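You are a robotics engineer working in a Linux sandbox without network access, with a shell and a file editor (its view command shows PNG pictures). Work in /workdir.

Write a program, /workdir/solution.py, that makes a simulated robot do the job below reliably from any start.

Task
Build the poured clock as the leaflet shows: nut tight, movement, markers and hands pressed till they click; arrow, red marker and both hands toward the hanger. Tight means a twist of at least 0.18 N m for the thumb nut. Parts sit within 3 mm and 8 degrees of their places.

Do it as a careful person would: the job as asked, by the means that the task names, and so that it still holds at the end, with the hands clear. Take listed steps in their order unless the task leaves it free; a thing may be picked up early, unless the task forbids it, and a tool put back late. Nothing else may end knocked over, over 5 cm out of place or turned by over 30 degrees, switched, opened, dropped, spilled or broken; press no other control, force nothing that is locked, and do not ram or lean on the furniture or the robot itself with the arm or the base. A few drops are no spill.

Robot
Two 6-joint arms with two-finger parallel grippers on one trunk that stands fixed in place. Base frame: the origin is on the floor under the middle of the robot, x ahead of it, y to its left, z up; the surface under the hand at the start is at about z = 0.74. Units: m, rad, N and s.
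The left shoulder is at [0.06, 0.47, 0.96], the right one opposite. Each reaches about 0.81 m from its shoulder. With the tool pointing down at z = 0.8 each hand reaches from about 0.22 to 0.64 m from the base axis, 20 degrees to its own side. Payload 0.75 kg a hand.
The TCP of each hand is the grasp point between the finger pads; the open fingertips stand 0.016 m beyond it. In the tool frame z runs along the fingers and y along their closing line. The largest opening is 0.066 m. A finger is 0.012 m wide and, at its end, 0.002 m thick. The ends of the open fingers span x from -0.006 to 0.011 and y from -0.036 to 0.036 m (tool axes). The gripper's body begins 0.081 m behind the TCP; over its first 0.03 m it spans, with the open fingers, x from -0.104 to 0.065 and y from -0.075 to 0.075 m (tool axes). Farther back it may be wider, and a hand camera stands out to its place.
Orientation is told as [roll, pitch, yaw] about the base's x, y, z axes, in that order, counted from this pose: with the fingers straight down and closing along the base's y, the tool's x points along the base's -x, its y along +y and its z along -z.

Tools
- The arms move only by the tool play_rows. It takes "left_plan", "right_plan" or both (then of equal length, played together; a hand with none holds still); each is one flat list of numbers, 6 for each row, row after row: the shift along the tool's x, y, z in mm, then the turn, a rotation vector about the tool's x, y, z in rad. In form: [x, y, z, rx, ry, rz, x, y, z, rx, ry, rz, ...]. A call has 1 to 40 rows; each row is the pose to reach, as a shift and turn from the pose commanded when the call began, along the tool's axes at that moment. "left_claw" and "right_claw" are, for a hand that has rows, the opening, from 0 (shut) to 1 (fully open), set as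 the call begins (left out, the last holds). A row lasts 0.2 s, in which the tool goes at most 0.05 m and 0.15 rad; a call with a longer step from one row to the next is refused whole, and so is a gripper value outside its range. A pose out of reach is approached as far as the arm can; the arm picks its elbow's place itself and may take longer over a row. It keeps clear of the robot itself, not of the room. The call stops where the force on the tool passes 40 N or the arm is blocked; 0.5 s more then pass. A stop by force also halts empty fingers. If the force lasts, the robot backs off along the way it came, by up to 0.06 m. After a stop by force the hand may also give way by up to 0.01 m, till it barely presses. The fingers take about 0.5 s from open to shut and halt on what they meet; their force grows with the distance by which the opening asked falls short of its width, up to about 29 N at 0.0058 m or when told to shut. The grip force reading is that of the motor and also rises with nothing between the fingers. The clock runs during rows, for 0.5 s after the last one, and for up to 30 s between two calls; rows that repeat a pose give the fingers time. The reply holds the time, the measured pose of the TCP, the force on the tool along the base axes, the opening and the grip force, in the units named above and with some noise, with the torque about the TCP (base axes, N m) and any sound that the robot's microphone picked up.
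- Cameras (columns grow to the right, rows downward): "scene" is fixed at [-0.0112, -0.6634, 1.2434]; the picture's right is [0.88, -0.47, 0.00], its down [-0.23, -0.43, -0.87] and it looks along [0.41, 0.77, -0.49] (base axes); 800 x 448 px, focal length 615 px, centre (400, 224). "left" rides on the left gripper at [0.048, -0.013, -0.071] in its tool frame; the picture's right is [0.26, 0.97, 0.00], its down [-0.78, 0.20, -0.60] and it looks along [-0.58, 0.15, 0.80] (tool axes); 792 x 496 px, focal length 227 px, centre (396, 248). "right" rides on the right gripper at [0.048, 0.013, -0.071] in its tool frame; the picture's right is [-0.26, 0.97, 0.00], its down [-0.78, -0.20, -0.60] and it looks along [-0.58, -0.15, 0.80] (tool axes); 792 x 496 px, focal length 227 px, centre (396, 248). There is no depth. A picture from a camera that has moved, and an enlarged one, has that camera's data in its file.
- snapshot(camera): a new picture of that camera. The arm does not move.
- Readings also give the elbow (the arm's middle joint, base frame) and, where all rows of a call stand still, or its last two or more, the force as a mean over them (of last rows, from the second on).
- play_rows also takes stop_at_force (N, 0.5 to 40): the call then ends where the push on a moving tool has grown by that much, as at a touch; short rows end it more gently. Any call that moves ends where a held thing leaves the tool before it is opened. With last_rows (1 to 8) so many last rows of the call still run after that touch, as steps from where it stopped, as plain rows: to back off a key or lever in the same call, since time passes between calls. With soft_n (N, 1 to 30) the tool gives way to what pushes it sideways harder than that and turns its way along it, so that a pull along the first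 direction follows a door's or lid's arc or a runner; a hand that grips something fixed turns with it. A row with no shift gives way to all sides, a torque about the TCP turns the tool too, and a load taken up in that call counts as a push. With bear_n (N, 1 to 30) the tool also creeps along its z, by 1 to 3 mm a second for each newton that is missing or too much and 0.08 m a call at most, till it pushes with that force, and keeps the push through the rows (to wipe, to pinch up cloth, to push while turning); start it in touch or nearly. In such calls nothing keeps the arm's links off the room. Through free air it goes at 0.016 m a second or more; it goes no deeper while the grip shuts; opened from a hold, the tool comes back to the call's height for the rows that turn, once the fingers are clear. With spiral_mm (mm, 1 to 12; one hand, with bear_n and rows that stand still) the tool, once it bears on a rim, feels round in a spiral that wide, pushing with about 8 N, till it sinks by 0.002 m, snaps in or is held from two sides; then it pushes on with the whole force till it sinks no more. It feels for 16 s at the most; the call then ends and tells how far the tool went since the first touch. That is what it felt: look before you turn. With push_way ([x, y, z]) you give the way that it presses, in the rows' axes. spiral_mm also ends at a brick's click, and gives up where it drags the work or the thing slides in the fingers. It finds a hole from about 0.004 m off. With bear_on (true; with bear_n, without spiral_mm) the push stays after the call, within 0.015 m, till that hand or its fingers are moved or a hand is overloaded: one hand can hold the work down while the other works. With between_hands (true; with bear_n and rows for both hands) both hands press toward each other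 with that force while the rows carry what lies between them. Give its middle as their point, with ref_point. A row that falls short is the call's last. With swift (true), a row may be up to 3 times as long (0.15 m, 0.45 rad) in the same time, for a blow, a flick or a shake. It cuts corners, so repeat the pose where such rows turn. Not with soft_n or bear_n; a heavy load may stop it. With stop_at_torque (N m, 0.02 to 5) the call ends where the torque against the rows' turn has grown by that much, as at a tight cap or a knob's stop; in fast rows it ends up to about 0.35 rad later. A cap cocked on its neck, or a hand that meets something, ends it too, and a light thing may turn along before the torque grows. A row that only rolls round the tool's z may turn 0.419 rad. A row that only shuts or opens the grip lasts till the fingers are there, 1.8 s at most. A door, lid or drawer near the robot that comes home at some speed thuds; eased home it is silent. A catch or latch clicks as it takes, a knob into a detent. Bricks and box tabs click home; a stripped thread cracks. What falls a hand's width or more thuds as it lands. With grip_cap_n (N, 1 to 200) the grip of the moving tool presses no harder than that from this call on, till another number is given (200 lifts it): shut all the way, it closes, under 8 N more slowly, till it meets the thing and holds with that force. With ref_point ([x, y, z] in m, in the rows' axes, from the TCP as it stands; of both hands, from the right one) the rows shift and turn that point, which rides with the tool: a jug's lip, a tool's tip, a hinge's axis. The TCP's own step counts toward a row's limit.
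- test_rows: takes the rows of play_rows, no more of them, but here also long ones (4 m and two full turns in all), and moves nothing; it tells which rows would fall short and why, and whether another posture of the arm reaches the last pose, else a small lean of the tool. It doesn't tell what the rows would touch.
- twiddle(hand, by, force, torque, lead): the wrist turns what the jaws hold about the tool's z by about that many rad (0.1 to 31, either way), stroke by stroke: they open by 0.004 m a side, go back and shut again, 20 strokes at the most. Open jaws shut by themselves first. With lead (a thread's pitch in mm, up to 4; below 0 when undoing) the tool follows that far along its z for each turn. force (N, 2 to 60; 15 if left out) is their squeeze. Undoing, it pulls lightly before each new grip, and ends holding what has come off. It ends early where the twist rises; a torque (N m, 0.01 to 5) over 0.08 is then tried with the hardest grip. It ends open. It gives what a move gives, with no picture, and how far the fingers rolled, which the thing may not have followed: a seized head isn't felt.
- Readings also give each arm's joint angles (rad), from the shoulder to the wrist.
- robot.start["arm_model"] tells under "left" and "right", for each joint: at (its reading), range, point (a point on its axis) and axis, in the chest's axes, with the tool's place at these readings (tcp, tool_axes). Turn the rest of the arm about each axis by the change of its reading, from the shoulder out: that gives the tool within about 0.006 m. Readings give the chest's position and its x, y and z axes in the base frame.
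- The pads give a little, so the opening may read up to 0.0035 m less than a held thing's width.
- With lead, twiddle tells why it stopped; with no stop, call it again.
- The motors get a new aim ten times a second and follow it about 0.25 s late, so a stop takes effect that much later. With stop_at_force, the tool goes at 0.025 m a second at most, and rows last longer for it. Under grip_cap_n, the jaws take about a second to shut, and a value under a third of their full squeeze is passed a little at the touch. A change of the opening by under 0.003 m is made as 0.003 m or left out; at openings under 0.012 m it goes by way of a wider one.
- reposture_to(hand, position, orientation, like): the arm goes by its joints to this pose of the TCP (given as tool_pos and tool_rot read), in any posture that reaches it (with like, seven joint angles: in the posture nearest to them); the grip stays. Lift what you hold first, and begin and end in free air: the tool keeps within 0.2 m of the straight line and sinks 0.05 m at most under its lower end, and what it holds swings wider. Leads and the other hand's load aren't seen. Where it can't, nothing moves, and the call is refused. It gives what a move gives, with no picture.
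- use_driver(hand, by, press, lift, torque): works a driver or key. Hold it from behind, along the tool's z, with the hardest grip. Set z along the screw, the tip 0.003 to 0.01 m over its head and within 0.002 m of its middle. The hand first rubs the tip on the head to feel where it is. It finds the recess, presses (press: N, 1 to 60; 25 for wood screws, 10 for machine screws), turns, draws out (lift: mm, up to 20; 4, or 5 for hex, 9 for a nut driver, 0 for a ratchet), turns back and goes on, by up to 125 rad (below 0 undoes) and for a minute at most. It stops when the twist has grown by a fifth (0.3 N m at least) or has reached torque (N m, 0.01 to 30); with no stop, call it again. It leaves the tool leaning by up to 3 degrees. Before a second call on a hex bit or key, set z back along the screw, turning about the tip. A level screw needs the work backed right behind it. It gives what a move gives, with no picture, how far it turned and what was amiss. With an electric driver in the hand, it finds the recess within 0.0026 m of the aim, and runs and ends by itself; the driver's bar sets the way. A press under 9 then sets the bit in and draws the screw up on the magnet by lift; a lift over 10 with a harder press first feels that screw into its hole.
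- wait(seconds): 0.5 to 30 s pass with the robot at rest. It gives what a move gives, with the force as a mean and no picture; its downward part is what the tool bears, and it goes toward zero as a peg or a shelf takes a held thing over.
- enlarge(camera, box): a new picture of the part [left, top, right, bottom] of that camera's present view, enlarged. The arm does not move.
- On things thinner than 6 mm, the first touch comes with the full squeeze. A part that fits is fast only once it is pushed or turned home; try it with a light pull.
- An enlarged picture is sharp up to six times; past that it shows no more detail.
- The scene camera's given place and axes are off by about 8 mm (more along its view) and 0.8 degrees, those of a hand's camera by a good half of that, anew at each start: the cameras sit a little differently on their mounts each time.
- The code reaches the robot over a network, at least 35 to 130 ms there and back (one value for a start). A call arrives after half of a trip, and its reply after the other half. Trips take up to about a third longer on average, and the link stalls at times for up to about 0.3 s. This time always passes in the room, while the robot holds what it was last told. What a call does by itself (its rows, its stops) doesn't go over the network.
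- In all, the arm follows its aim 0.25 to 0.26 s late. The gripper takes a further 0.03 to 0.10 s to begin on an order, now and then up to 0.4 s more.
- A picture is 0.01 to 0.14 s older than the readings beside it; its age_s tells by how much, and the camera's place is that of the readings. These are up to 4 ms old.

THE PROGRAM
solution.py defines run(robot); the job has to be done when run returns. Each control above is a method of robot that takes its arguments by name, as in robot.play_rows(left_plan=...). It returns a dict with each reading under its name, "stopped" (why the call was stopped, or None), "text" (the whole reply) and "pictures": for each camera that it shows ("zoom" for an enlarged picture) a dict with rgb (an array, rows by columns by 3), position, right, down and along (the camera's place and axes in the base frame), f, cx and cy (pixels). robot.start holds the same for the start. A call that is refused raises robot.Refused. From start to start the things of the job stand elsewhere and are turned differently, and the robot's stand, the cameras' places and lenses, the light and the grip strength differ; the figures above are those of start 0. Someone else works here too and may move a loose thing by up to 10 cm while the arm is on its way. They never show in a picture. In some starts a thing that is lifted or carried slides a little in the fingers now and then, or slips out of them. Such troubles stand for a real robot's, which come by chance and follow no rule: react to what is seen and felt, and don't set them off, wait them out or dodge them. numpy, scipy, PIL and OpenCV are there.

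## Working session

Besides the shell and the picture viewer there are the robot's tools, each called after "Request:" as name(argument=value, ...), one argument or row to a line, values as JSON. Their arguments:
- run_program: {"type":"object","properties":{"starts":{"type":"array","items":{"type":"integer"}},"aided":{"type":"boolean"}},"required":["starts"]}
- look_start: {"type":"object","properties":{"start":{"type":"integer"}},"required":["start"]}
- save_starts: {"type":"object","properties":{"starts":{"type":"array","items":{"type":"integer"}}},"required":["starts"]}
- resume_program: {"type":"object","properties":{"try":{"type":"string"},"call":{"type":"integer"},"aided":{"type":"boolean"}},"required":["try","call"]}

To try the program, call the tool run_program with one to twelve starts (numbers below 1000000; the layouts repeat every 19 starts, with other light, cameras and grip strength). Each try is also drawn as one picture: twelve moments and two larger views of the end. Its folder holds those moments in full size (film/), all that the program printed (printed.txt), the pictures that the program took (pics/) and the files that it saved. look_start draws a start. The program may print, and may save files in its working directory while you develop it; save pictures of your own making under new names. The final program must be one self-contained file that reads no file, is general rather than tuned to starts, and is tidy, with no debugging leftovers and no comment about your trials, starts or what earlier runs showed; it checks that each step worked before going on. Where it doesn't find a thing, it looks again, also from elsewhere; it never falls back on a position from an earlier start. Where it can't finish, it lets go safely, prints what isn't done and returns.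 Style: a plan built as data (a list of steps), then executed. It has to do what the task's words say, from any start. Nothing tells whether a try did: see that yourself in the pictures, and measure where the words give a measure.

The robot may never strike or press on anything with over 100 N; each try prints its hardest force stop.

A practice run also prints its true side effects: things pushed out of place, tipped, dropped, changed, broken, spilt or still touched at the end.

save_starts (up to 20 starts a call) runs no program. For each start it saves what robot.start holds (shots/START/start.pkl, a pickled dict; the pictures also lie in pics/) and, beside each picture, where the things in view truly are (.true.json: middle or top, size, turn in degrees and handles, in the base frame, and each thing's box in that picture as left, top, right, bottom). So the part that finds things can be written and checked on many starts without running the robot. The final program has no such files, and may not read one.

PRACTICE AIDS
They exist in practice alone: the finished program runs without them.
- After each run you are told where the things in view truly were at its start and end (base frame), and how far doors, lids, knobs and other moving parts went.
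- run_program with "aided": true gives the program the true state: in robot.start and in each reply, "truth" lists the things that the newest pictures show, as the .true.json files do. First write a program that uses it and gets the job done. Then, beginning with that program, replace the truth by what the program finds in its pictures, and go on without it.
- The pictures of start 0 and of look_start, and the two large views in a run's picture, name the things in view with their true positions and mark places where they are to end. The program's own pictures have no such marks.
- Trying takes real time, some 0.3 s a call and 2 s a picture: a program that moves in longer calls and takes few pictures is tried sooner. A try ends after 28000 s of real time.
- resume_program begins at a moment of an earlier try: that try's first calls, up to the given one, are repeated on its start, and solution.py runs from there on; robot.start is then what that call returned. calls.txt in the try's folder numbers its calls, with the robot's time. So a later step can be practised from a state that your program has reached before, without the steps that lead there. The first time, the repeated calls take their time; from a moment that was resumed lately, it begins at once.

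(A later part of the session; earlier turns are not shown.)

```bash
cd /workdir && cat src/f_cell.py
```

```text
# ---------------------------------------------------------------- the work cell

TRAVEL = 0.845
CARRY = 0.817
PADS = np.array([PAD_MIDDLE, 0, TIP])
TIPS = np.array([0, 0, TIP])


def hand_pose(point, angle, pitch=0.0, lean=0.0):
    """Tool pose with the middle of the pads' ends at a point.

    The camera looks toward angle; pitch swings the fingers that way and lean rolls them to its left."""
    rotation = turn_z(angle) @ turn([0, -pitch, 0]) @ turn([lean, 0, 0]) @ TOOL_DOWN
    return frame(rotation, np.asarray(point) - rotation @ PADS)


def upright(point, angle):
    """Tool pose with the fingers straight down and the wrist's axis through a point between their ends."""
    return frame(turn_z(angle) @ TOOL_DOWN, point + TIP * UP)


def looking(tool):
    """The way in which the hand's camera looks."""
    return bearing(-tool[:3, 0])


def outward(arm, point):
    return bearing(point - arm.shoulder)


def viewing_pose(arm, target, distance, twist=0.0, pitch=0.0):
    """A reachable tool pose from which the camera sees the target clear of the fingers."""
    for swing in sorted(np.arange(0, 70, 5) * DEG, key=lambda swing: abs(swing - pitch)):
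        rotation = turn_z(outward(arm, target)) @ turn([0, -swing, 0]) @ turn_z(twist) @ TOOL_DOWN
        pose = frame(rotation, target - rotation @ (arm.mount[:3, 3] + distance * np.array([-0.16, 0, 0.99])))
        if arm.posture(pose) is not None:
            return pose
    raise Trouble(f"the {arm.side} arm cannot look there")


def travel(arm, *goals, height=TRAVEL, **options):
    """Goes to the first goal over everything on the table, then on through the others."""
    def lifted(pose):
        return raised(pose, max(0.0, height - apply(pose, TIPS)[2]))

    here, there = arm.tool, goals[0]
    near = length((there - here)[:2, 3]) < 0.015 and length(gap(here, there)[3:]) < 0.3
    route = [] if near else [lifted(pose) for pose in (here, there) if lifted(pose)[2, 3] > pose[2, 3] + 1 * MM]
    arm.move(*route, *goals, **options)


class Load:
    """A thing in an arm's fingers, and where it was taken from."""

    def __init__(self, arm, name, shape, height, origin):
        self.arm, self.name, self.shape, self.height, self.origin = arm, name, shaded(shape), height, origin
        self.held = self.taken = inverse(arm.tool) @ origin
        self.width = arm.opening

    @property
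    def pose(self):
        return self.arm.tool @ self.held

    @property
    def point(self):
        return self.held[:3, 3]

    def tool_for(self, place):
        return place @ inverse(self.held)

    def height_over(self, place):
        return (self.pose[:3, 3] - place[:3, 3]) @ place[:3, 2]

    def refit(self, view):
        """Measures anew how the thing sits in the fingers."""
        camera = inverse(self.arm.mount)
        start, expected = camera @ self.held, camera @ self.taken
        firm, slid = belief([2, 1, 1.5, 1, 2, 4], camera[:3, :3]), belief([4, 1, 4, 2, 12, 10], camera[:3, :3])
        best = None
        for prior, shift in ((firm, 0), (firm, 2.5), (firm, -2.5), (slid, 0), (slid, 2), (slid, -2), (slid, 5), (slid, -5)):
            seen = fit_outline(view, self.shape, shifted(start, [0, shift * MM, 0]), expected, prior, 2 * MM)
            if best is None or seen.quality > best.quality + 0.08:
                best = seen
            if best.quality > 0.75:
                break
        if best.quality < 0.45 or self.arm.opening < self.width - 3 * MM:
            raise Trouble(f"the {self.name} does not sit right in the fingers")
        self.held = best.in_hand
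        return best


class Cell:
    """The robot, and what is known about the things on its table."""

    def __init__(self, robot):
        self.robot = robot
        self.left, self.right = self.arms = [Arm(robot, side, self.link) for side in ("left", "right")]
        self.snaps = self.pops = self.fast = 0
        self.pattern = self.load = None
        self.dial = self.case = self.stand = self.tray_edge = None
        self.parts, self.spots, self.filled = [], [], []
        self.troubled, self.last_seen, self.tried, self.turns = False, None, [], []

    def link(self, name, **arguments):
        try:
            reply = getattr(self.robot, name)(**arguments)
        except self.robot.Refused as refusal:
            raise Trouble(f"{name} was refused: {refusal}") from None
        for arm in self.arms:
            if arm.side + "_tool_pos" in reply:
                arm.take_reading(reply)
        heard = str(reply.get("heard"))
        self.snaps += heard.count("snap") + heard.count("click")
        self.pops += heard.count("pop")
        return reply

    @property
    def clicked(self):
        """Whether one more part is fast than before this step; a pop means that one has come loose again."""
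        return self.snaps - self.pops > self.fast

    def confirm_click(self, name):
        if not self.clicked:
            raise Trouble(f"the {name} does not click home")
        self.fast = self.snaps = self.snaps - self.pops
        self.pops = 0

    def choose(self, name, grasps, cost):
        """The cheapest way to take a thing; those that were tried in this step count as dearer."""
        best = min(grasps, key=lambda grasp: cost(grasp) + 1.5 * self.tried.count(grasp))
        if cost(best) == np.inf:
            raise Trouble(f"the {name} is out of reach")
        self.tried.append(best)
        return best

    def park(self, arm):
        place = np.array([0.33, arm.shoulder[1] * 0.9, 0.95])
        if length(apply(arm.tool, TIPS) - place) > 0.03:
            travel(arm, hand_pose(place, outward(arm, place)))

    def use(self, arm):
        """Takes the other arm out of this one's way."""
        self.park(self.left if arm is self.right else self.right)
        return arm

    def search(self, arm, name, spots, height, places, fit, size):
        """Looks from above at one spot after another till the thing is found and fitted."""
        for x, y in spots if self.last_seen is None else [self.last_seen[:2, 3], *spots]:
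            spot = np.array([x, y, height])
            travel(arm, viewing_pose(arm, spot, 0.31))
            for place in places(arm.look(), spot, 0.25)[:2]:
                for twist, pitch in ((0, 0), (1.2, 0), (0, 0.5)):
                    try:
                        travel(arm, viewing_pose(arm, place, 0.17 + 1.4 * size, twist, pitch))
                    except Trouble:
                        continue
                    view = arm.look(place, size + 0.03)
                    nearer = places(view, place, size + 0.08)
                    if not len(nearer):
                        break
                    place = nearer[0]
                    seen = fit(view, place)
                    if seen:
                        return seen
        raise Trouble(f"the {name} is not to be found")

    def let_go(self, arm, opening, rise=0.035):
        arm.grip(opening)
        self.load = None
        arm.move(raised(arm.tool, rise), pace=0.02)

    def put_down(self, place):
        load = self.load
        travel(load.arm, load.tool_for(raised(place, 15 * MM)), height=CARRY + max(0.0, apply(load.arm.tool, TIPS)[2] - load.pose[2, 3]))
        load.arm.move(load.tool_for(place), pace=0.005, free=False)
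        self.let_go(load.arm, load.width + 14 * MM)

    def recover(self):
        """Puts back what is held, or notes where it was lost, and lifts both hands clear."""
        if self.load and self.load.arm.opening < self.load.width - 3 * MM:
            self.last_seen = self.load.pose
        elif self.load:
            try:
                self.last_seen = self.load.origin
                self.put_down(self.load.origin)
            except Trouble as trouble:
                print(f"the {self.load.name} could not be put back: {trouble}")
        self.load = None
        for arm in self.arms:
            low = TRAVEL - apply(arm.tool, TIPS)[2]
            if low > 0.005:
                self.let_go(arm, max(arm.opening + 10 * MM, 0.03), low)


def approach(arm, guess, grasp_for, hovers, opening, locate, height=TRAVEL):
    """Comes down over a thing by stages and looks at each whether it is where it was last seen; gives its pose."""
    for _ in range(4):
        for hover in hovers:
            travel(arm, raised(grasp_for(guess), hover), height=height, opening=opening)
            before, guess = guess, locate(guess)
            if length(gap(before, guess)[:2]) > 6 * MM or abs(gap(before, guess)[5]) > 8 * DEG:
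                break
        else:
            arm.settle(raised(grasp_for(guess), hover), PADS, 3 * MM, 5 * MM)
            return guess
    raise Trouble("the thing does not stay in its place")


def take(arm, grasp, width, squeeze=FULL_GRIP):
    """Goes down onto a grasp and shuts the fingers; checks that they hold something of that width."""
    arm.move(raised(grasp, 1 * MM), pace=0.012)
    arm.settle(grasp, PADS, 1.5 * MM, 1.2 * MM)
    arm.push(PADS, 0)
    arm.grip(0, grip_cap_n=squeeze)
    if not -3.5 * MM < arm.opening - width < 1.5 * MM:
        arm.grip(width + 12 * MM)
        raise Trouble("the fingers missed what they were to take")


def feel_in(load, seat, mouth, aside):
    """Lowers the load onto a pin whose tip is that high over the seat; lifts it off again unless it sinks in."""
    arm, goal = load.arm, load.tool_for(shifted(seat, mouth * UP + aside))
    arm.line_up(goal, load.point, 3 * MM, 0.5 * MM)
    arm.lower(goal, load.point, 4 * MM)
    if load.height_over(seat) > mouth - 2.8 * MM and length(arm.miss(goal, load.point)[:2]) < 2 * MM:
        arm.push(load.point, 4, 8, toward=goal)
    if load.height_over(seat) < mouth - 2 * MM:
        return True
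    arm.lower(goal, load.point, -6 * MM)
    return False


def set_in(cell, look, mouth):
    """Feels the load into its seat, at more and more distance from where it seems to be; look gives the seat's pose."""
    for attempt in range(16):
        aside = 0.4 * MM * np.sqrt(max(attempt - 2, 0)) * way(2.4 * attempt)
        if feel_in(cell.load, look(), mouth, aside) or cell.clicked:
            return
    raise Trouble(f"the {cell.load.name} does not find its seat")


def press(cell, arm, point, *forces):
    """Presses with a point of the tool, harder and harder, till something clicks."""
    snaps = cell.snaps
    for force in forces:
        if cell.snaps == snaps and not cell.clicked:
            arm.push(point, 0.3 * force, 0.65 * force, force, force, 0.5 * force, 0)


def press_on(cell, arm, top, opening, *forces):
    """Presses on a top with the fingertips, turned as they are."""
    corner = PADS + [np.clip(-0.04 * arm.tool[2, 0], -5 * MM, 5 * MM), 0, 0]
    goal = shifted(arm.tool, top - apply(arm.tool, corner))
    cell.turns.append(("press", arm.side, looking(arm.tool)))
    arm.move(raised(goal, 7 * MM), pace=0.012, opening=opening)
    arm.line_up(goal, corner, 4 * MM, 1.2 * MM)
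    arm.lower(goal, corner, 4 * MM)
    press(cell, arm, corner, *forces)
    arm.move(raised(arm.tool, 0.03), pace=0.02)
```

```bash
cd /workdir && cat src/g_steps.py src/z_plan.py
```

```text
# ---------------------------------------------------------------- the case, the movement and the dial

WORK = 0.335


def find_cameras(cell):
    """Measures where each camera sits on its gripper."""
    for arm in cell.arms:
        arm.mount = find_mount(View(cell.robot.start["pictures"][arm.side], arm), arm.nominal_mount)[0]


def calibrate(cell, arm, height, views):
    """Learns an arm's errors from views of the dial, each given by distance, twist and pitch."""
    for view in views:
        travel(arm, viewing_pose(arm, cell.dial[:3, 3], *view))
        seen = cell.pattern.find(arm.look(cell.dial[:3, 3], 1.3 * DIAL_RADIUS), cell.dial, (20, 20, 15, 6, 6, 20))
        if not seen:
            arm.sightings.clear()
            raise Trouble("the dial is not to be seen")
        arm.learn(seen, height, "dial")
        cell.pattern.add(seen)
        cell.dial = levelled(seen.pose, height)


def find_dial(cell):
    spots = [(0.45, 0.40), (0.45, 0.22), (0.42, 0.55), (0.45, 0.0)]
    return cell.search(cell.use(cell.left), "dial", spots, STAND_FACE, dial_places, fit_dial, DIAL_RADIUS)


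def study_dial(cell):
    """Learns the dial's pattern, and from it the left arm's errors."""
    seen = find_dial(cell)
    cell.pattern = Pattern(seen)
    cell.left.learn(seen, STAND_FACE, "dial")
    cell.dial = cell.stand = levelled(seen.pose, STAND_FACE)
    calibrate(cell, cell.left, STAND_FACE, [(0.17, 0, 0), (0.17, 1.6, 0), (0.17, -1.6, 0), (0.2, 0, 0.5)])


def locator(arm, name, shape, places, fit, size):
    """A function that finds a thing again from where the arm stands."""
    def locate(guess):
        view = arm.look(guess[:3, 3], size)
        seen = fit_placed(view, shape, guess, [4, 4, 3, 1, 1, 3], 4 * MM)
        if seen.quality > 0.7 and seen.count > 60:
            return resting(seen.pose)
        for place in places(arm.look(), guess[:3, 3], size + 0.1)[:2]:
            seen = fit(arm.look(place, size + 0.02), place)
            if seen:
                return resting(seen.pose)
        raise Trouble(f"the {name} is no longer where it was")
    return locate


def find_case(cell):
    spots = [(0.42, 0.10), (0.40, -0.05), (0.36, 0.25), (0.52, 0.10)]
    if cell.case is not None:
        spots.insert(0, cell.case[:2, 3])
    cell.case = level_at(cell.search(cell.use(cell.left), "case", spots, TABLE, case_places, fit_case, 0.11).pose)


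def tray_edge(cell):
    """Where (y) the tray of small parts begins, on the line across the table on which the clock is to stand."""
    arm, y = cell.left, cell.case[1, 3]
    spot = np.array([WORK + 0.04, y - 0.08, TRAY])
    travel(arm, viewing_pose(arm, spot, 0.33, -outward(arm, spot)), opening=arm.FULL_OPENING)
    plan = Plan(arm.look(), spot, 0.3, 3 * MM)
    band = plan.valid & (np.abs(plan.points[..., 0] - WORK) < 0.05) & (length(plan.points - cell.case[:3, 3]) > 0.09)
    table = plan.colours[band & (np.abs(plan.points[..., 1] - y) < 0.12)]
    against = plan.colours - np.median(table[table[:, 0] >= np.median(table[:, 0])], 0)
    tray = plan.points[(band & (against[..., 0] < -0.12) & (against @ WARM < -0.04)).sum(1) > 12, 0, 1]
    if not (tray < y).any():
        raise Trouble("the tray of small parts is not to be seen")
    return tray[tray < y].max()


def place_case(cell):
    """Sets the case where both arms reach it, with its hanger away from the robot."""
    arm = cell.use(cell.left)
    find_case(cell)
    if cell.tray_edge is None:
        cell.tray_edge = tray_edge(cell)
    goal = level([WORK, max(cell.tray_edge + 0.105, -0.02), TABLE], 25 * DEG)

    def route(case, spot):
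        """The hand's poses while it takes the case by its wall at a spot and moves it."""
        grasp = hand_pose(0.0705 * way(spot[0]) + 0.011 * UP, spot[0] + spot[1])
        middle, swing = [WORK + 0.02, goal[1, 3] + 0.05, TABLE], wrap(heading(goal) - heading(case))
        stations = [level(middle, heading(case) + swing * share) for share in np.linspace(0, 1, int(abs(swing) / 0.3) + 2)]
        return [pose @ grasp for pose in (case, *(raised(pose, 0.016) for pose in (case, *stations, goal)), goal)]

    def effort(spot):
        postures = [arm.posture(pose) for pose in route(cell.case, spot)]
        if any(joints is None for joints in postures):
            return np.inf
        rolls = np.array([joints[5] for joints in postures])
        return np.abs(rolls).max() + 10 * (np.abs(np.diff(rolls)).max() > np.pi) - 4 * min(joints[2] for joints in postures)

    spot = cell.choose("case", [(hour * 30 * DEG, side * np.pi / 2) for hour in range(1, 12) for side in (1, -1)], effort)
    locate = locator(arm, "case", CASE, case_places, fit_case, 0.12)
    cell.case = approach(arm, cell.case, lambda pose: route(pose, spot)[0], [0.08, 0.028], 0.035, locate)
    if effort(spot) == np.inf:
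        raise Trouble("the case is out of the hand's reach")
    grasp, *stations, last = route(cell.case, spot)
    take(arm, grasp, 9 * MM)
    arm.move(*stations, pace=0.02, free=False)
    arm.move(last, pace=0.008, free=False)
    cell.let_go(arm, 0.035)
    cell.case = goal
    look_at_case(cell)
    if length(gap(cell.case, goal)[:2]) > 0.02 or abs(gap(cell.case, goal)[5]) > 15 * DEG:
        raise Trouble("the case did not come along")


def look_at_case(cell):
    arm = cell.use(cell.left)
    travel(arm, viewing_pose(arm, cell.case[:3, 3], 0.22))
    try:
        cell.case = locator(arm, "case", CASE, case_places, fit_case, 0.12)(cell.case)
    except Trouble:
        find_case(cell)


def tuck_in(cell, corner):
    """Dips one corner of the held movement into the cradle, slides it against both walls there and lets the rest down."""
    load, arm = cell.load, cell.load.arm
    pivot = (28 * corner - [5, 0, 0]) * MM

    def tool_for(x, y, height, slant=7 * DEG):
        tipped = frame(turn(slant * np.cross(UP, corner)), pivot + (corner * [x, y, 0] + height * UP) * MM)
        return load.tool_for(raised(cell.case, CASE_FLOOR) @ tipped @ frame(place=-pivot))

    if arm.posture(tool_for(2, 2, 2.5)) is None:
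        return False
    arm.move(tool_for(-3, -3, 15), pace=0.02)
    view = arm.look()
    case = fit_placed(view, CASE, cell.case, [5, 5, 3, 0.3, 0.3, 3], 4 * MM, loops_of(view, MOVEMENT, load.refit(view).local))
    if case.quality < 0.5:
        raise Trouble("the case is no longer where it was")
    cell.case = level_at(case.pose)
    arm.settle(tool_for(-3, -3, 11), apply(load.held, pivot), 1.5 * MM, 2 * MM)
    arm.move(tool_for(-3, -3, 2.5), tool_for(1.5, -3, 2.5), tool_for(2, 2, 2.5), tool_for(3.5, 3.5, 1, 0), tool_for(3.5, 3.5, -2, 0),
             pace=0.0025, free=False)
    if load.height_over(cell.case) < CASE_FLOOR + 3.5 * MM:
        press(cell, arm, load.point, 20, 28)
    if not cell.clicked:
        arm.move(raised(arm.tool, 15 * MM), pace=0.008)
    return cell.clicked


def insert_movement(cell):
    """Takes the movement by two sides, tucks it into the case's cradle and presses it home."""
    arm = cell.use(cell.left)

    def grasp_for(pose, quarter):
        return pose @ hand_pose([-5 * MM, 0, 11 * MM], quarter * np.pi / 2)

    def effort(quarter):
        reached = all(arm.posture(grasp_for(place, quarter)) is not None for place in (pose, raised(pose, 0.06), cell.case))
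        return abs(quarter) if reached else np.inf

    if not cell.clicked:
        x, y = cell.dial[:2, 3]
        spots = [(x - 0.16, y), (x - 0.16, y - 0.15), (x - 0.16, y + 0.15), cell.case[:2, 3], (0.45, 0.2)]
        if cell.troubled:
            look_at_case(cell)
        pose = resting(cell.search(arm, "movement", spots, TRAY, movement_places, fit_movement, 0.04).pose)
        cell.last_seen = pose
        quarter = cell.choose("movement", [0, 1, -1, 2], effort)
        locate = locator(arm, "movement", MOVEMENT, movement_places, fit_movement, 0.05)
        pose = approach(arm, pose, lambda pose: grasp_for(pose, quarter), [0.06, 0.02], arm.FULL_OPENING, locate)
        take(arm, grasp_for(pose, quarter), 56 * MM)
        cell.load = load = Load(arm, "movement", MOVEMENT, 18 * MM, pose)
        past_dial = length(np.linspace(pose[:2, 3], cell.case[:2, 3]) - cell.dial[:2, 3]).min() < 0.135
        travel(arm, load.tool_for(raised(cell.case, 0.04)), height=TRAVEL if past_dial or tilt(pose) else 0.79)
        if any(tuck_in(cell, np.array([x, y, 0])) for x, y in [(-1, -1), (1, -1), (-1, 1)] * 2):
            cell.let_go(arm, arm.FULL_OPENING)
    cell.confirm_click("movement")


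def look_at_dial(cell, arm, twist=0.0, pitch=0.0):
    """Finds the dial again by its pattern, wherever it has got to."""
    def fit(view, place):
        return cell.pattern.find(view, level(place, heading(cell.dial)), (20, 20, 20, 8, 8, 30))

    place = cell.dial[:3, 3]
    travel(cell.use(arm), viewing_pose(arm, apply(cell.dial, [0.02, 0, 0]), 0.22, twist, pitch))
    seen = fit(arm.look(apply(cell.dial, [0.015, 0, 0]), 0.125), place)
    if not seen:
        spots = [place[:2], cell.case[:2, 3], (0.42, 0.25), (0.45, 0.40)]
        seen = cell.search(arm, "dial", spots, TABLE + FACE, dial_places, fit, DIAL_RADIUS)
    cell.dial = seen.pose
    return seen.view


def dial_lies_right(cell):
    """The dial lies flat only with its key in the case's notch, and then its twelve points to the hanger."""
    view = look_at_dial(cell, cell.left)
    if length((cell.dial - cell.case)[:2, 3]) > 0.03:
        return False
    under = level([*cell.dial[:2, 3], cell.case[2, 3]], heading(cell.case))
    rim = loops_of(view, [Piece(drum(100, -6, 0, 72))], inverse(view.pose) @ cell.dial)
    hanger = fit_placed(view, HANGER, under, [0.5, 0.5, 0.5, 0.2, 0.2, 5], 5 * MM, rim)
    cell.case = level_at(hanger.pose) if hanger.quality > 0.6 else under
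    miss = gap(cell.dial, raised(cell.case, FACE))
    return abs(miss[2]) < 4 * MM and tilt(cell.dial) < 1.1 * DEG and abs(miss[5]) < 5 * DEG


def dial_grasp(hour):
    """The hand's pose on the dial with one finger on the rim and the other behind a pin."""
    side, hand = bearing(PINS[hour]), 1 if hour >= 6 else -1
    return hand_pose(87.7 * MM * way(side) - 1.6 * MM * UP, side - hand * np.pi / 2, lean=-hand * 18 * DEG)


def dial_effort(cell, hour):
    """How awkward it is to take the dial by a pin back to its stand; the outer finger needs room below the rim."""
    places = [cell.dial, raised(cell.dial, 0.05), levelled(cell.dial, 0.825), raised(cell.stand, 0.03)]
    if any(cell.left.posture(place @ dial_grasp(hour)) is None for place in places):
        return np.inf
    finger = apply(cell.dial, PINS[hour] * 1.35 - 8 * MM * UP)
    tops = [top for thing, radius, top in ((cell.stand, 0.055, STAND_FACE - 6 * MM), (cell.case, 0.088, TABLE + CASE_RIM))
            if length(finger[:2] - thing[:2, 3]) < radius]
    return max(max([TRAY, *tops]) + 4 * MM - finger[2], 0) / (2 * MM) + 0.3 * abs(hour - 9)


def see_dial(cell, view, spread=(8, 8, 3, 1, 1, 10)):
    seen = cell.pattern.find(view, cell.dial, spread) or cell.pattern.find(view.arm.look(), cell.dial)
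    if not seen:
        raise Trouble("the dial is not to be seen")
    cell.dial = seen.pose
    return seen


def carry_dial(cell, *places, **options):
    """Moves the held dial and measures anew how it sits in the fingers."""
    load = cell.load
    if places:
        load.arm.move(*map(load.tool_for, places), **options)
    cell.dial = load.pose
    load.held = see_dial(cell, load.arm.look(), (5, 5, 5, 5, 5, 5)).in_hand


def lift_dial(cell, hour):
    arm, grasp = cell.left, dial_grasp(hour)
    start = approach(arm, cell.dial, lambda pose: pose @ grasp, [0.05, 0.016], 0.036,
                     lambda guess: see_dial(cell, arm.look(), (20, 20, 8, 3, 3, 20)).pose)
    take(arm, start @ grasp, 24.7 * MM)
    if on_stand(start):
        cell.stand = start
    cell.load = Load(arm, "dial", DIAL, 0.0, start)
    cell.load.origin = cell.stand
    carry_dial(cell, raised(start, 0.03), levelled(start, max(start[2, 3] + 0.035, 0.826)), pace=0.015)


def on_stand(dial):
    return tilt(dial) < 2 * DEG and abs(dial[2, 3] - STAND_FACE) < 6 * MM


def thread_dial(cell):
    """Brings the held dial's hole over the spindle's tip and lets it down, as far as the spindle's steps allow."""
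    load, seat = cell.load, raised(cell.case, FACE)
    for attempt in range(5):
        aim = shifted(seat, 2 * MM * min(attempt, 1) * way(1.6 * attempt))
        carry_dial(cell, raised(aim, 0.045), pace=0.012 if attempt else 0.03)
        goal = load.tool_for(raised(aim, 0.030))
        load.arm.line_up(goal, load.point, 10 * MM, 0.7 * MM)
        load.arm.lower(goal, load.point, 4 * MM)
        carry_dial(cell)
        if load.height_over(seat) < 28.5 * MM:
            for height in (16 * MM, 9 * MM, 1 * MM):
                carry_dial(cell, raised(aim, height), pace=0.003, free=False)
                if load.height_over(seat) > height + 3.5 * MM:
                    break
            return
    raise Trouble("the dial does not go over the spindle")


def mount_dial(cell):
    """Takes the dial by its nine o'clock pin and lays it on the case; a fallen dial first goes back on its stand."""
    arm = cell.use(cell.left)
    if cell.troubled:
        if dial_lies_right(cell):
            return
        if not on_stand(cell.dial):
            lift_dial(cell, cell.choose("dial", range(3, 12), lambda hour: dial_effort(cell, hour)))
            cell.put_down(cell.stand)
            cell.dial = cell.stand
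        look_at_case(cell)
    travel(arm, raised(cell.case, FACE + 0.045) @ dial_grasp(9), opening=arm.FULL_OPENING)
    cell.case = level_at(locator(arm, "case", CASE_OUTSIDE, case_places, fit_case, 0.12)(cell.case))
    lift_dial(cell, 9)
    thread_dial(cell)
    cell.let_go(arm, 0.04, 0.05)
    if not dial_lies_right(cell):
        raise Trouble("the dial does not lie right on the case")


def align_arms(cell):
    """Learns the right arm's errors from the mounted dial, and makes both arms agree on where it is."""
    arm, place = cell.use(cell.right), cell.dial[:2, 3]
    calibrate(cell, arm, TABLE + FACE, [(0.25, 0, 0), (0.17, 0, 0.5), (0.17, 1.2, 0), (0.17, -1.2, 0)])
    arm.errors[6:8] += place - cell.dial[:2, 3]
    cell.dial[:2, 3] = place
    edge = cell.tray_edge
    cell.spots = [np.array([x, edge + y, TRAY]) for x, y in
                  ((0.36, -0.10), (0.53, -0.10), (0.68, -0.12), (0.30, -0.15), (0.42, -0.28), (0.60, -0.28), (0.52, 0.05), (0.35, 0.1))]


# ---------------------------------------------------------------- the plan

PLAN = [
    ("find the cameras on the hands", find_cameras),
    ("study the dial", study_dial),
    ("set the case ready", place_case),
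    ("press the movement into the case", insert_movement),
    ("lay the dial on the case", mount_dial),
    ("bring the arms into line", align_arms),
    ("slip on the washer", slip_on, WASHER, 0.0),
    ("slip on the thumb nut", slip_on, NUT, 11.5 * MM),
    ("tighten the thumb nut", tighten_nut),
    ("press on the red marker", press_marker, RED_MARKER, 12),
    *[(f"press on the brass marker at {hour}", press_marker, BRASS_MARKER, hour) for hour in (9, 6, 3)],
    *[(f"press on the white marker at {hour}", press_marker, WHITE_MARKER, hour) for hour in (10, 8, 11, 7, 1, 5, 2, 4)],
    ("press on the hour hand", press_hand, HOUR_HAND, 14.5 * MM, 9 * MM),
    ("press on the minute hand", press_hand, MINUTE_HAND, 23.6 * MM, 6 * MM),
]
TRIES = 10


def carry_out(cell, name, action, *arguments):
    cell.last_seen, cell.tried, cell.turns = None, [], []
    for attempt in range(TRIES):
        try:
            cell.troubled = attempt > 0
            action(cell, *arguments)
            return True
        except Trouble as trouble:
            print(f"{name}: {trouble}")
        try:
            cell.recover()
        except Trouble as trouble:
            print(f"{name}: {trouble}")
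    return False


def run(robot):
    cell = Cell(robot)
    for number, step in enumerate(PLAN):
        if not carry_out(cell, *step):
            print("Not done:", "; ".join(name for name, *_ in PLAN[number:]))
            break
    else:
        print("The clock is built.")
    for arm in cell.arms:
        carry_out(cell, "take the hands away", Cell.park, arm)
```

```bash
cd /workdir && cat src/h_parts.py
```

```text
# ---------------------------------------------------------------- finding and taking the small parts

LEAFLET = 0.62
CENTRE = np.zeros(3)
ANGLES = np.arange(-110, 111, 10) * DEG
PITCHES = np.arange(0, 37, 4) * DEG


def survey(cell, spot, sought):
    """Looks down on a spot and notes the loose parts that lie round it, on the table or on the dial."""
    for arm in (cell.right, cell.left):
        try:
            pose = viewing_pose(arm, spot, 0.3, -0.6 * outward(arm, spot))
            break
        except Trouble:
            continue
    else:
        return
    travel(cell.use(arm), pose, opening=arm.FULL_OPENING)
    view, middle = arm.look(spot, 0.14), cell.dial[:3, 3]
    fallen = sought if cell.troubled and not sought.pointed else None
    found = [(kind, pose) for kind, pose in parts_in(view, KINDS, spot, 0.2, fallen) if not hides(cell.dial, view, pose[:3, 3])]
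    if length(spot[:2] - middle[:2]) < 0.2 and cell.troubled:
        found += [(kind, pose) for kind, pose in parts_in(view, KINDS, middle, 0.11, fallen) if loose_on_dial(cell, pose)]
    for kind, pose in found:
        forget(cell, pose)
        cell.parts.append((kind, pose))


def loose_on_dial(cell, pose):
    place = apply(inverse(cell.dial), pose[:3, 3])
    mounts = np.array([CENTRE, *cell.filled])
    return length(place[:2]) < DIAL_RADIUS and length(mounts[:, :2] - place[:2]).min() > 6 * MM


def hides(dial, view, point):
    """Whether a point on the table is behind the dial, so that what is seen there stands on the dial."""
    return length(view.on_plane(view.project(point), dial[2, 3]) - dial[:3, 3]) < DIAL_RADIUS


def forget(cell, pose):
    cell.parts = [(kind, other) for kind, other in cell.parts if length((other - pose)[:2, 3]) > 14 * MM]


def is_real(cell, kind, pose):
    """Tells a part near the leaflet from a printed one by a look from another side."""
    if pose[0, 3] < LEAFLET - 0.06:
        return True
    arm = cell.use(cell.right)
    try:
        travel(arm, viewing_pose(arm, pose[:3, 3], 0.25, 0.0, 50 * DEG))
    except Trouble:
        return False
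    view = arm.look(pose[:3, 3], 0.05)
    return bool(kind.fit_fallen(view, apply(pose, kind.height / 2 * UP)) if tilt(pose) else kind.fit(view, pose, 5 * MM))


def find_part(cell, kind):
    """The pose of a loose part of that kind; if none is known, one spot after another is searched."""
    for _ in range(len(cell.spots) + 1):
        known = [pose for other, pose in cell.parts if other is kind]
        for pose in sorted(known, key=lambda pose: length((pose - cell.dial)[:2, 3]) - tilt(pose)):
            if is_real(cell, kind, pose):
                return pose
            forget(cell, pose)
        cell.spots.append(cell.spots.pop(0))
        survey(cell, cell.spots[-1], kind)
    raise Trouble(f"no {kind.name} is to be found")


def strain(arm, point, angle, pitch):
    """How awkward it is for the arm to work at a point with the fingers so."""
    tool = hand_pose(point, angle, pitch)
    wrist = tool[:3, 3] - 0.2 * tool[:3, 2] - arm.shoulder
    reach = max(length(wrist), length(wrist + 0.08 * UP))
    overhang = 0.104 * np.cos(pitch) - 0.097 * np.sin(pitch)
    if reach > 0.588 or abs(wrap(angle)) > 110 * DEG or overhang > max(LEAFLET - point[0], 0.065):
        return np.inf
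    slope = np.arcsin(wrist[2] / length(wrist)) - np.arccos(length(wrist) / 0.606)
    bend = np.arccos((np.cos(slope) * way(bearing(wrist)) + np.sin(slope) * UP) @ tool[:3, 2])
    return (max(reach - 0.555, 0) / 0.02 + (max(0.55 - bend, 0) / 0.12) ** 2 + near_trunk(shifted(tool, [-0.025, 0, 0])) / 0.015
            + (wrap(angle - bearing(wrist)) / 1.5) ** 2 * (0.3 + 2 * np.sin(pitch)))


def retry_cost(cell, deed, arm, angle):
    """Ways of turning the fingers that were tried for a deed in this step count as dearer."""
    return sum(2 * np.cos(angle - other) ** 8 for *who, other in cell.turns if who == [deed, arm.side])


def crowding(cell, kind, point, angle):
    """How much other loose parts stand in the way of the fingers that open round a part."""
    cost = 0.0
    for other, pose in cell.parts:
        along, across = np.abs(turn_z(-angle) @ (pose[:3, 3] - point))[:2]
        room = np.hypot(max(along - 8 * MM, 0), max(abs(across - kind.radius - 6 * MM) - 6 * MM, 0)) - other.radius
        cost += np.clip(1 - room / (2 * MM), 0, 2.5) ** 2 * (np.hypot(along, across) > 10 * MM)
    return cost


class Hold:
    """The easiest way for an arm to take a part from one pose to another with its fingers at a given pitch."""

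    def __init__(self, cell, arm, pitch, kind, start, end, view):
        def at_start(angle):
            point = start[:3, 3]
            return strain(arm, point, angle, pitch) + retry_cost(cell, "pick", arm, angle) + crowding(cell, kind, point, angle)

        def at_end(angle):
            blind = 0.0 if view is None else max(abs(wrap(angle - view)) - 75 * DEG, 0) / (35 * DEG)
            return strain(arm, end[:3, 3], angle, pitch) + blind ** 2

        self.arm, self.pitch, self.kind = arm, pitch, kind
        if kind.pointed:
            swing = wrap(heading(end) - heading(start))
            self.first = min(ANGLES, key=lambda a: at_start(a) + at_end(a + swing) + np.sin(a - heading(start)) ** 2)
            self.last = self.first + swing
        else:
            self.last = min(ANGLES, key=at_end)
            self.first = min(ANGLES, key=lambda a: at_start(a) + 0.3 * abs(a - self.last))
        self.twist = self.first - heading(start) if kind.pointed else 0.0
        self.cost = at_start(self.first) + at_end(self.last) + (pitch / (22 * DEG)) ** 2

    def turned(self, pose, angle):
        """A round part counts as pointing the way the fingers do."""
        return pose if self.kind.pointed else pose @ frame(turn_z(angle - heading(pose)))

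    def at(self, place):
        return self.turned(place, self.last)

    def grasp(self, pose):
        return hand_pose(pose[:3, 3] + (self.kind.grip + 3 * MM * np.sin(self.pitch)) * UP, heading(pose) + self.twist, self.pitch)


def plan_hold(cell, arms, kind, start, end, view=None):
    """The easiest hold of all; view is the way in which the camera had best look at the end."""
    return min((Hold(cell, arm, pitch, kind, start, end, view) for arm in arms for pitch in PITCHES), key=lambda hold: hold.cost)


def pick(cell, hold, guess):
    arm, kind = cell.use(hold.arm), hold.kind

    def locate(guess):
        view = arm.look(guess[:3, 3], 0.04)
        seen = kind.fit(view, guess, 4 * MM)
        for pose in [level_at(seen.pose)] if seen else [pose for _, pose in parts_in(view, [kind], guess[:3, 3], 0.03)]:
            return hold.turned(pose, hold.first)
        raise Trouble(f"the {kind.name} is no longer where it was")

    forget(cell, guess)
    cell.last_seen = guess
    cell.turns.append(("pick", arm.side, hold.first))
    pose = approach(arm, hold.turned(guess, hold.first), hold.grasp, [0.022], 2 * kind.radius + 11 * MM, locate, CARRY)
    take(arm, hold.grasp(pose), 2 * kind.radius, squeeze=kind.squeeze)
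    cell.load = Load(arm, kind.name, kind.shape, kind.height, pose)
    cell.load.taken[1, 3] = 0


def tip_back(cell, kind, pose):
    """Pushes a part that lies on its side over onto its foot, or one that lies aslant off what it leans on."""
    def effort(arm, angle, pitch):
        return strain(arm, middle, angle, pitch) + (pitch / (30 * DEG)) ** 2 + retry_cost(cell, "push", arm, angle)

    middle = apply(pose, kind.height / 2 * UP)
    arm, angle, pitch = min(itertools.product(cell.arms, ANGLES, PITCHES), key=lambda option: effort(*option))
    forget(cell, pose)
    if effort(arm, angle, pitch) == np.inf:
        raise Trouble(f"the {kind.name} is out of reach")
    cell.turns.append(("push", arm.side, angle))
    travel(cell.use(arm), hand_pose(middle + 0.04 * UP, angle, pitch), opening=0.05)
    view = arm.look(middle, 0.04)
    for middle in kind.places(Plan(view, middle, 0.035, 1.25 * MM), 0.5)[:2]:
        seen = kind.fit_fallen(view, middle)
        if seen:
            break
    else:
        raise Trouble(f"the {kind.name} is no longer where it was")
    middle, axis = apply(seen.pose, kind.height / 2 * UP), seen.pose[:3, 2]
    if abs(axis[2]) > 0.4:
        push = way(bearing(axis * axis[2]))
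    elif kind in (NUT, WASHER):
        clear = way(bearing(middle - cell.dial[:3, 3])) - way(outward(arm, middle))
        push = way(bearing(axis)) * np.copysign(1, axis @ clear) * cell.choose(kind.name, [1, -1], lambda sense: -sense / 2)
    else:
        push = -way(bearing(axis))
    corners = apply(seen.pose, kind.hull.corners)
    behind, top = ((middle - corners) @ push).max() + 10 * MM, corners[:, 2].max() - 0.3 * kind.radius
    start = hand_pose([*(middle - behind * push)[:2], top], angle, pitch)
    arm.move(raised(start, 0.02), start, pace=0.01, opening=0)
    arm.settle(start, PADS, 2 * MM, 1 * MM)
    arm.move(shifted(start, (behind + 4 * MM) * push), pace=0.003, free=False)
    arm.move(raised(arm.tool, 0.03), pace=0.02)
    cell.last_seen = level(middle + kind.radius * push)


def find_standing(cell, kind):
    """The pose of a loose part that stands on its foot; the search begins where the last one was lost."""
    for _ in range(4):
        if cell.last_seen is not None:
            spot = np.array([*cell.last_seen[:2, 3], TRAY])
            cell.spots = [other for other in cell.spots if length(other - spot) > 0.03] + [spot]
            survey(cell, spot, kind)
        pose = find_part(cell, kind)
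        if not tilt(pose):
            return pose
        cell.last_seen = pose
        tip_back(cell, kind, pose)
    raise Trouble(f"the {kind.name} has fallen over")


def fetch(cell, kind, place, hover, view=None):
    """Brings a part over a place on the dial; if neither arm reaches both ends, it changes hands on the dial's face."""
    start, end = find_standing(cell, kind), cell.dial @ frame(place=place)
    hold = plan_hold(cell, cell.arms, kind, start, end, view)
    if hold.cost > 6:
        stop = shifted(cell.dial, -0.042 * way(outward(cell.right, cell.dial[:3, 3])))
        first, second = plan_hold(cell, [cell.right], kind, start, stop), plan_hold(cell, cell.arms, kind, stop, end, view)
        if first.cost + second.cost + 2 < hold.cost:
            pick(cell, first, start)
            cell.put_down(first.at(stop))
            hold, start = second, stop
    if hold.cost == np.inf:
        forget(cell, start)
        raise Trouble(f"the {kind.name} is out of reach")
    pick(cell, hold, start)

    def look():
        """One picture tells how the part sits in the fingers and where its place is."""
        for _ in range(3):
            seat = hold.at(cell.dial @ frame(place=place))
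            if length((cell.load.pose - seat)[:2, 3]) > 10 * MM:
                travel(hold.arm, cell.load.tool_for(raised(seat, hover)), height=CARRY)
            view = hold.arm.look(apply(hold.arm.tool, [0.015, 0, TIP]), 0.045)
            cell.load.refit(view)
            see_dial(cell, view)
            seat = hold.at(cell.dial @ frame(place=place))
            if length((cell.load.pose - seat)[:2, 3]) < 10 * MM:
                return seat
        raise Trouble("the clock does not stay in its place")
    return look


# ---------------------------------------------------------------- the spindle's parts and the markers

SPINDLE_TOP = 29.5 * MM
NUT_FLATS = 23 * MM


def come_over(cell, place):
    """Brings a hand over a place on the dial, as upright as can be, and looks at it."""
    def effort(arm, angle, pitch):
        change = min(length(apply(arm.tool, PADS) - point) / 0.15, 1) + 0.3 * abs(wrap(angle - looking(arm.tool)))
        return strain(arm, point, angle, pitch) + (pitch / (12 * DEG)) ** 2 + retry_cost(cell, "press", arm, angle) + change

    for _ in range(3):
        point = apply(cell.dial, place)
        arm, angle, pitch = min(itertools.product(cell.arms, ANGLES, PITCHES), key=lambda option: effort(*option))
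        travel(cell.use(arm), hand_pose([*point[:2], CARRY], angle, pitch), height=CARRY, opening=0.035)
        view = arm.look(point, 0.055)
        see_dial(cell, view)
        if length(apply(cell.dial, place) - point) < 10 * MM:
            return view
    raise Trouble("the clock does not stay in its place")


def spot_part(cell, view, kind, place, lifts=(0,)):
    """Where a part is that sits at a place on the dial, or about so much (mm) higher; None if it is not there."""
    seats = [cell.dial @ frame(place=place + lift * MM * UP) for lift in lifts]
    fits = [fit_placed(view, shaded(kind.shape), seat, [0.8, 0.8, 3, 1, 1, 4], 2 * MM) for seat in seats]
    seen = max(fits, key=lambda fit: fit.quality)
    return seen.pose if seen.quality > 0.5 and kind.colour_fits(seen) else None


def is_mounted(cell, kind, place, lifts):
    """After some trouble, finds the clock again and tells whether the part got to its place all the same."""
    if not cell.troubled:
        return False
    look_at_dial(cell, cell.left)
    return spot_part(cell, come_over(cell, place), kind, place, lifts) is not None


def slip_on(cell, kind, rest):
    """Lets a ring down the spindle till it rests about that high over the dial."""
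    place, lifts = rest * UP, (0, 3, 7, 11, 15)
    if not is_mounted(cell, kind, place, lifts):
        look = fetch(cell, kind, CENTRE, SPINDLE_TOP + 10 * MM)
        load, arm = cell.load, cell.load.arm
        for _ in range(5):
            seat = look()
            goal = load.tool_for(raised(seat, SPINDLE_TOP))
            arm.line_up(goal, load.point, 4 * MM, 0.6 * MM)
            arm.lower(goal, load.point, 3 * MM)
            arm.move(load.tool_for(raised(seat, max(rest - 7 * MM, 1 * MM))), pace=0.004, free=False)
            if load.height_over(seat) < max(rest + 4 * MM, 12 * MM):
                break
            arm.move(raised(arm.tool, SPINDLE_TOP + 6 * MM - load.height_over(seat)), pace=0.01)
        else:
            raise Trouble(f"the {kind.name} does not go down the spindle")
        cell.let_go(arm, load.width + 14 * MM)
    for _ in range(3):
        view = come_over(cell, place)
        ring = spot_part(cell, view, kind, place, lifts)
        if ring is None:
            raise Trouble(f"the {kind.name} is not on the spindle")
        if ring[2, 3] - cell.dial[2, 3] < rest + 2.5 * MM:
            return
        press_on(cell, view.arm, ring[:3, 3] + kind.height * UP, 16 * MM, 6)
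    raise Trouble(f"the {kind.name} hangs on the spindle")


def look_at_nut(cell, arm, height):
    """Where the nut is on the spindle, given about how high it stands over the dial."""
    view = arm.look(cell.dial[:3, 3], 0.055)
    see_dial(cell, view)
    nut = spot_part(cell, view, NUT, height * UP, (0, 3, -3))
    if nut is None:
        raise Trouble("the nut is not on the spindle")
    return nut[:3, 3]


def press_movement_back(cell, height):
    """Presses a movement that has come loose home again, through the nut that stands about so high over the dial."""
    arm = come_over(cell, CENTRE).arm
    press_on(cell, arm, look_at_nut(cell, arm, height) + NUT.height * UP, 15 * MM, 22, 30, 38)


def tighten_nut(cell):
    """Screws the nut down in long strokes of the wrist, pressing on it so that the case holds still."""
    arm, wound = cell.use(cell.left), 2.75

    def over(nut, height=2.5 * MM):
        pose = upright(nut + height * UP, outward(arm, nut))
        joints = arm.posture(pose)
        if joints is None:
            raise Trouble("the nut is out of reach")
        return pose @ frame(turn_z(joints[5] - wound))

    if cell.troubled:
        look_at_dial(cell, arm)
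    if cell.snaps - cell.pops < cell.fast:
        press_movement_back(cell, 11.5 * MM)
    travel(cell.use(arm), over(cell.dial[:3, 3], 0.04), opening=0.042)
    nut = look_at_nut(cell, arm, 9 * MM)
    arm.move(over(nut, 3.5 * MM), pace=0.012, opening=0.036)
    friction = []
    for _ in range(14):
        height = nut[2] - cell.dial[2, 3]
        near_seat = height < 5.6 * MM
        arm.settle(over(nut), TIPS, 1.3 * MM, 1.3 * MM)
        arm.grip(0, grip_cap_n=FULL_GRIP)
        if not -1.5 * MM < arm.opening - NUT_FLATS < 4 * MM:
            raise Trouble("the fingers missed the nut")
        arm.push(TIPS, 14)
        if not arm.roll(2 * wound, 0.25 if near_seat else 0.41, stop_at_torque=0.15):
            friction += [] if near_seat else [arm.twist]
        elif near_seat and arm.joints[5] > -1.9 and nip_up(arm, np.median(friction or [0.15])):
            arm.push(TIPS, 0)
            return cell.let_go(arm, 0.036)
        if arm.opening < NUT_FLATS - 1.5 * MM:
            raise Trouble("the nut slides out of the fingers")
        arm.push(TIPS, 0, opening=0.036)
        arm.roll(arm.joints[5] - wound)
        nut = look_at_nut(cell, arm, max(height - 1 * MM, 4 * MM))
    raise Trouble("the nut does not get tight")


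def nip_up(arm, friction):
    """Turns the seated nut in small steps till the twist, less the wrist's friction, is well over what is asked."""
    arm.push(TIPS, 15)
    twists, narrowest = [0.0], arm.opening
    for _ in range(9):
        if arm.opening < NUT_FLATS - 1.5 * MM:
            return False
        arm.roll(0.1)
        twists.append(arm.twist - friction)
        narrowest = min(narrowest, arm.opening)
        slipping = arm.opening > narrowest + 0.7 * MM and max(twists) > 0.25
        if np.mean(twists[-2:]) > 0.29 or twists[-1] > 0.33 or slipping:
            return True
    return np.mean(twists[-4:]) > 0.22


def press_in(cell, kind, place, mouth, hover, view=None):
    """Sets a part on its pin or shaft, lets go and presses on it till it clicks."""
    if not cell.clicked and not is_mounted(cell, kind, place, (0, 3)):
        set_in(cell, fetch(cell, kind, place, hover, view), mouth)
        load = cell.load
        if kind.pointed:
            press(cell, load.arm, load.point, 20, 28)
        else:
            load.arm.push(load.point, 0)
        cell.let_go(load.arm, load.width + 14 * MM, 0.03)
    for attempt in range(4):
        if cell.clicked:
            break
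        if cell.pops and attempt % 2 and not kind.pointed:
            press_movement_back(cell, 4 * MM)
            continue
        view = come_over(cell, place)
        part = spot_part(cell, view, kind, place, (0, 3))
        if part is None:
            cell.last_seen = cell.dial @ frame(place=place)
            raise Trouble(f"the {kind.name} is not in its place")
        press_on(cell, view.arm, part[:3, 3] + (kind.height + 1 * MM) * UP, 9 * MM if kind is HOUR_HAND else 3 * MM, 22, 30, 38)


def press_marker(cell, kind, hour):
    pin = PINS[hour % 12]
    press_in(cell, kind, pin, 6 * MM, 13 * MM, heading(cell.dial) + bearing(pin))
    cell.confirm_click(kind.name)
    cell.filled.append(pin)


def way_to_twelve(cell, kind, place):
    """The angle by which a hand on the spindle would have to turn to point to twelve."""
    for twist, pitch in ((0, 0), (0, 0.5), (1.4, 0.3), (-1.4, 0.3)):
        view = look_at_dial(cell, cell.left, twist, pitch)
        hand, clearness = kind.aimed(view, cell.dial @ frame(place=place))
        if clearness > 2.8:
            return wrap(heading(cell.dial) - heading(hand))
    raise Trouble(f"the {kind.name} is not to be seen on the spindle")


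def press_hand(cell, kind, seat, mouth):
    """Presses a hand on and checks where it points; if that is not twelve, it is turned by its hub and pressed on again."""
    press_in(cell, kind, seat * UP, mouth, SPINDLE_TOP + 8 * MM - seat)
    amiss = way_to_twelve(cell, kind, seat * UP)
    if abs(amiss) < 4.5 * DEG:
        return cell.confirm_click(kind.name)
    arm, hub = cell.left, apply(cell.dial, seat * UP)
    grasp = upright(hub + 4.5 * MM * UP, outward(arm, hub) - amiss / 2)
    travel(arm, raised(grasp, 0.025), opening=2 * kind.radius + 14 * MM)
    take(arm, grasp, 2 * kind.radius)
    arm.roll(-amiss, 0.15)
    press(cell, arm, TIPS, 20, 28)
    raise Trouble(f"the {kind.name} had to be turned")
```

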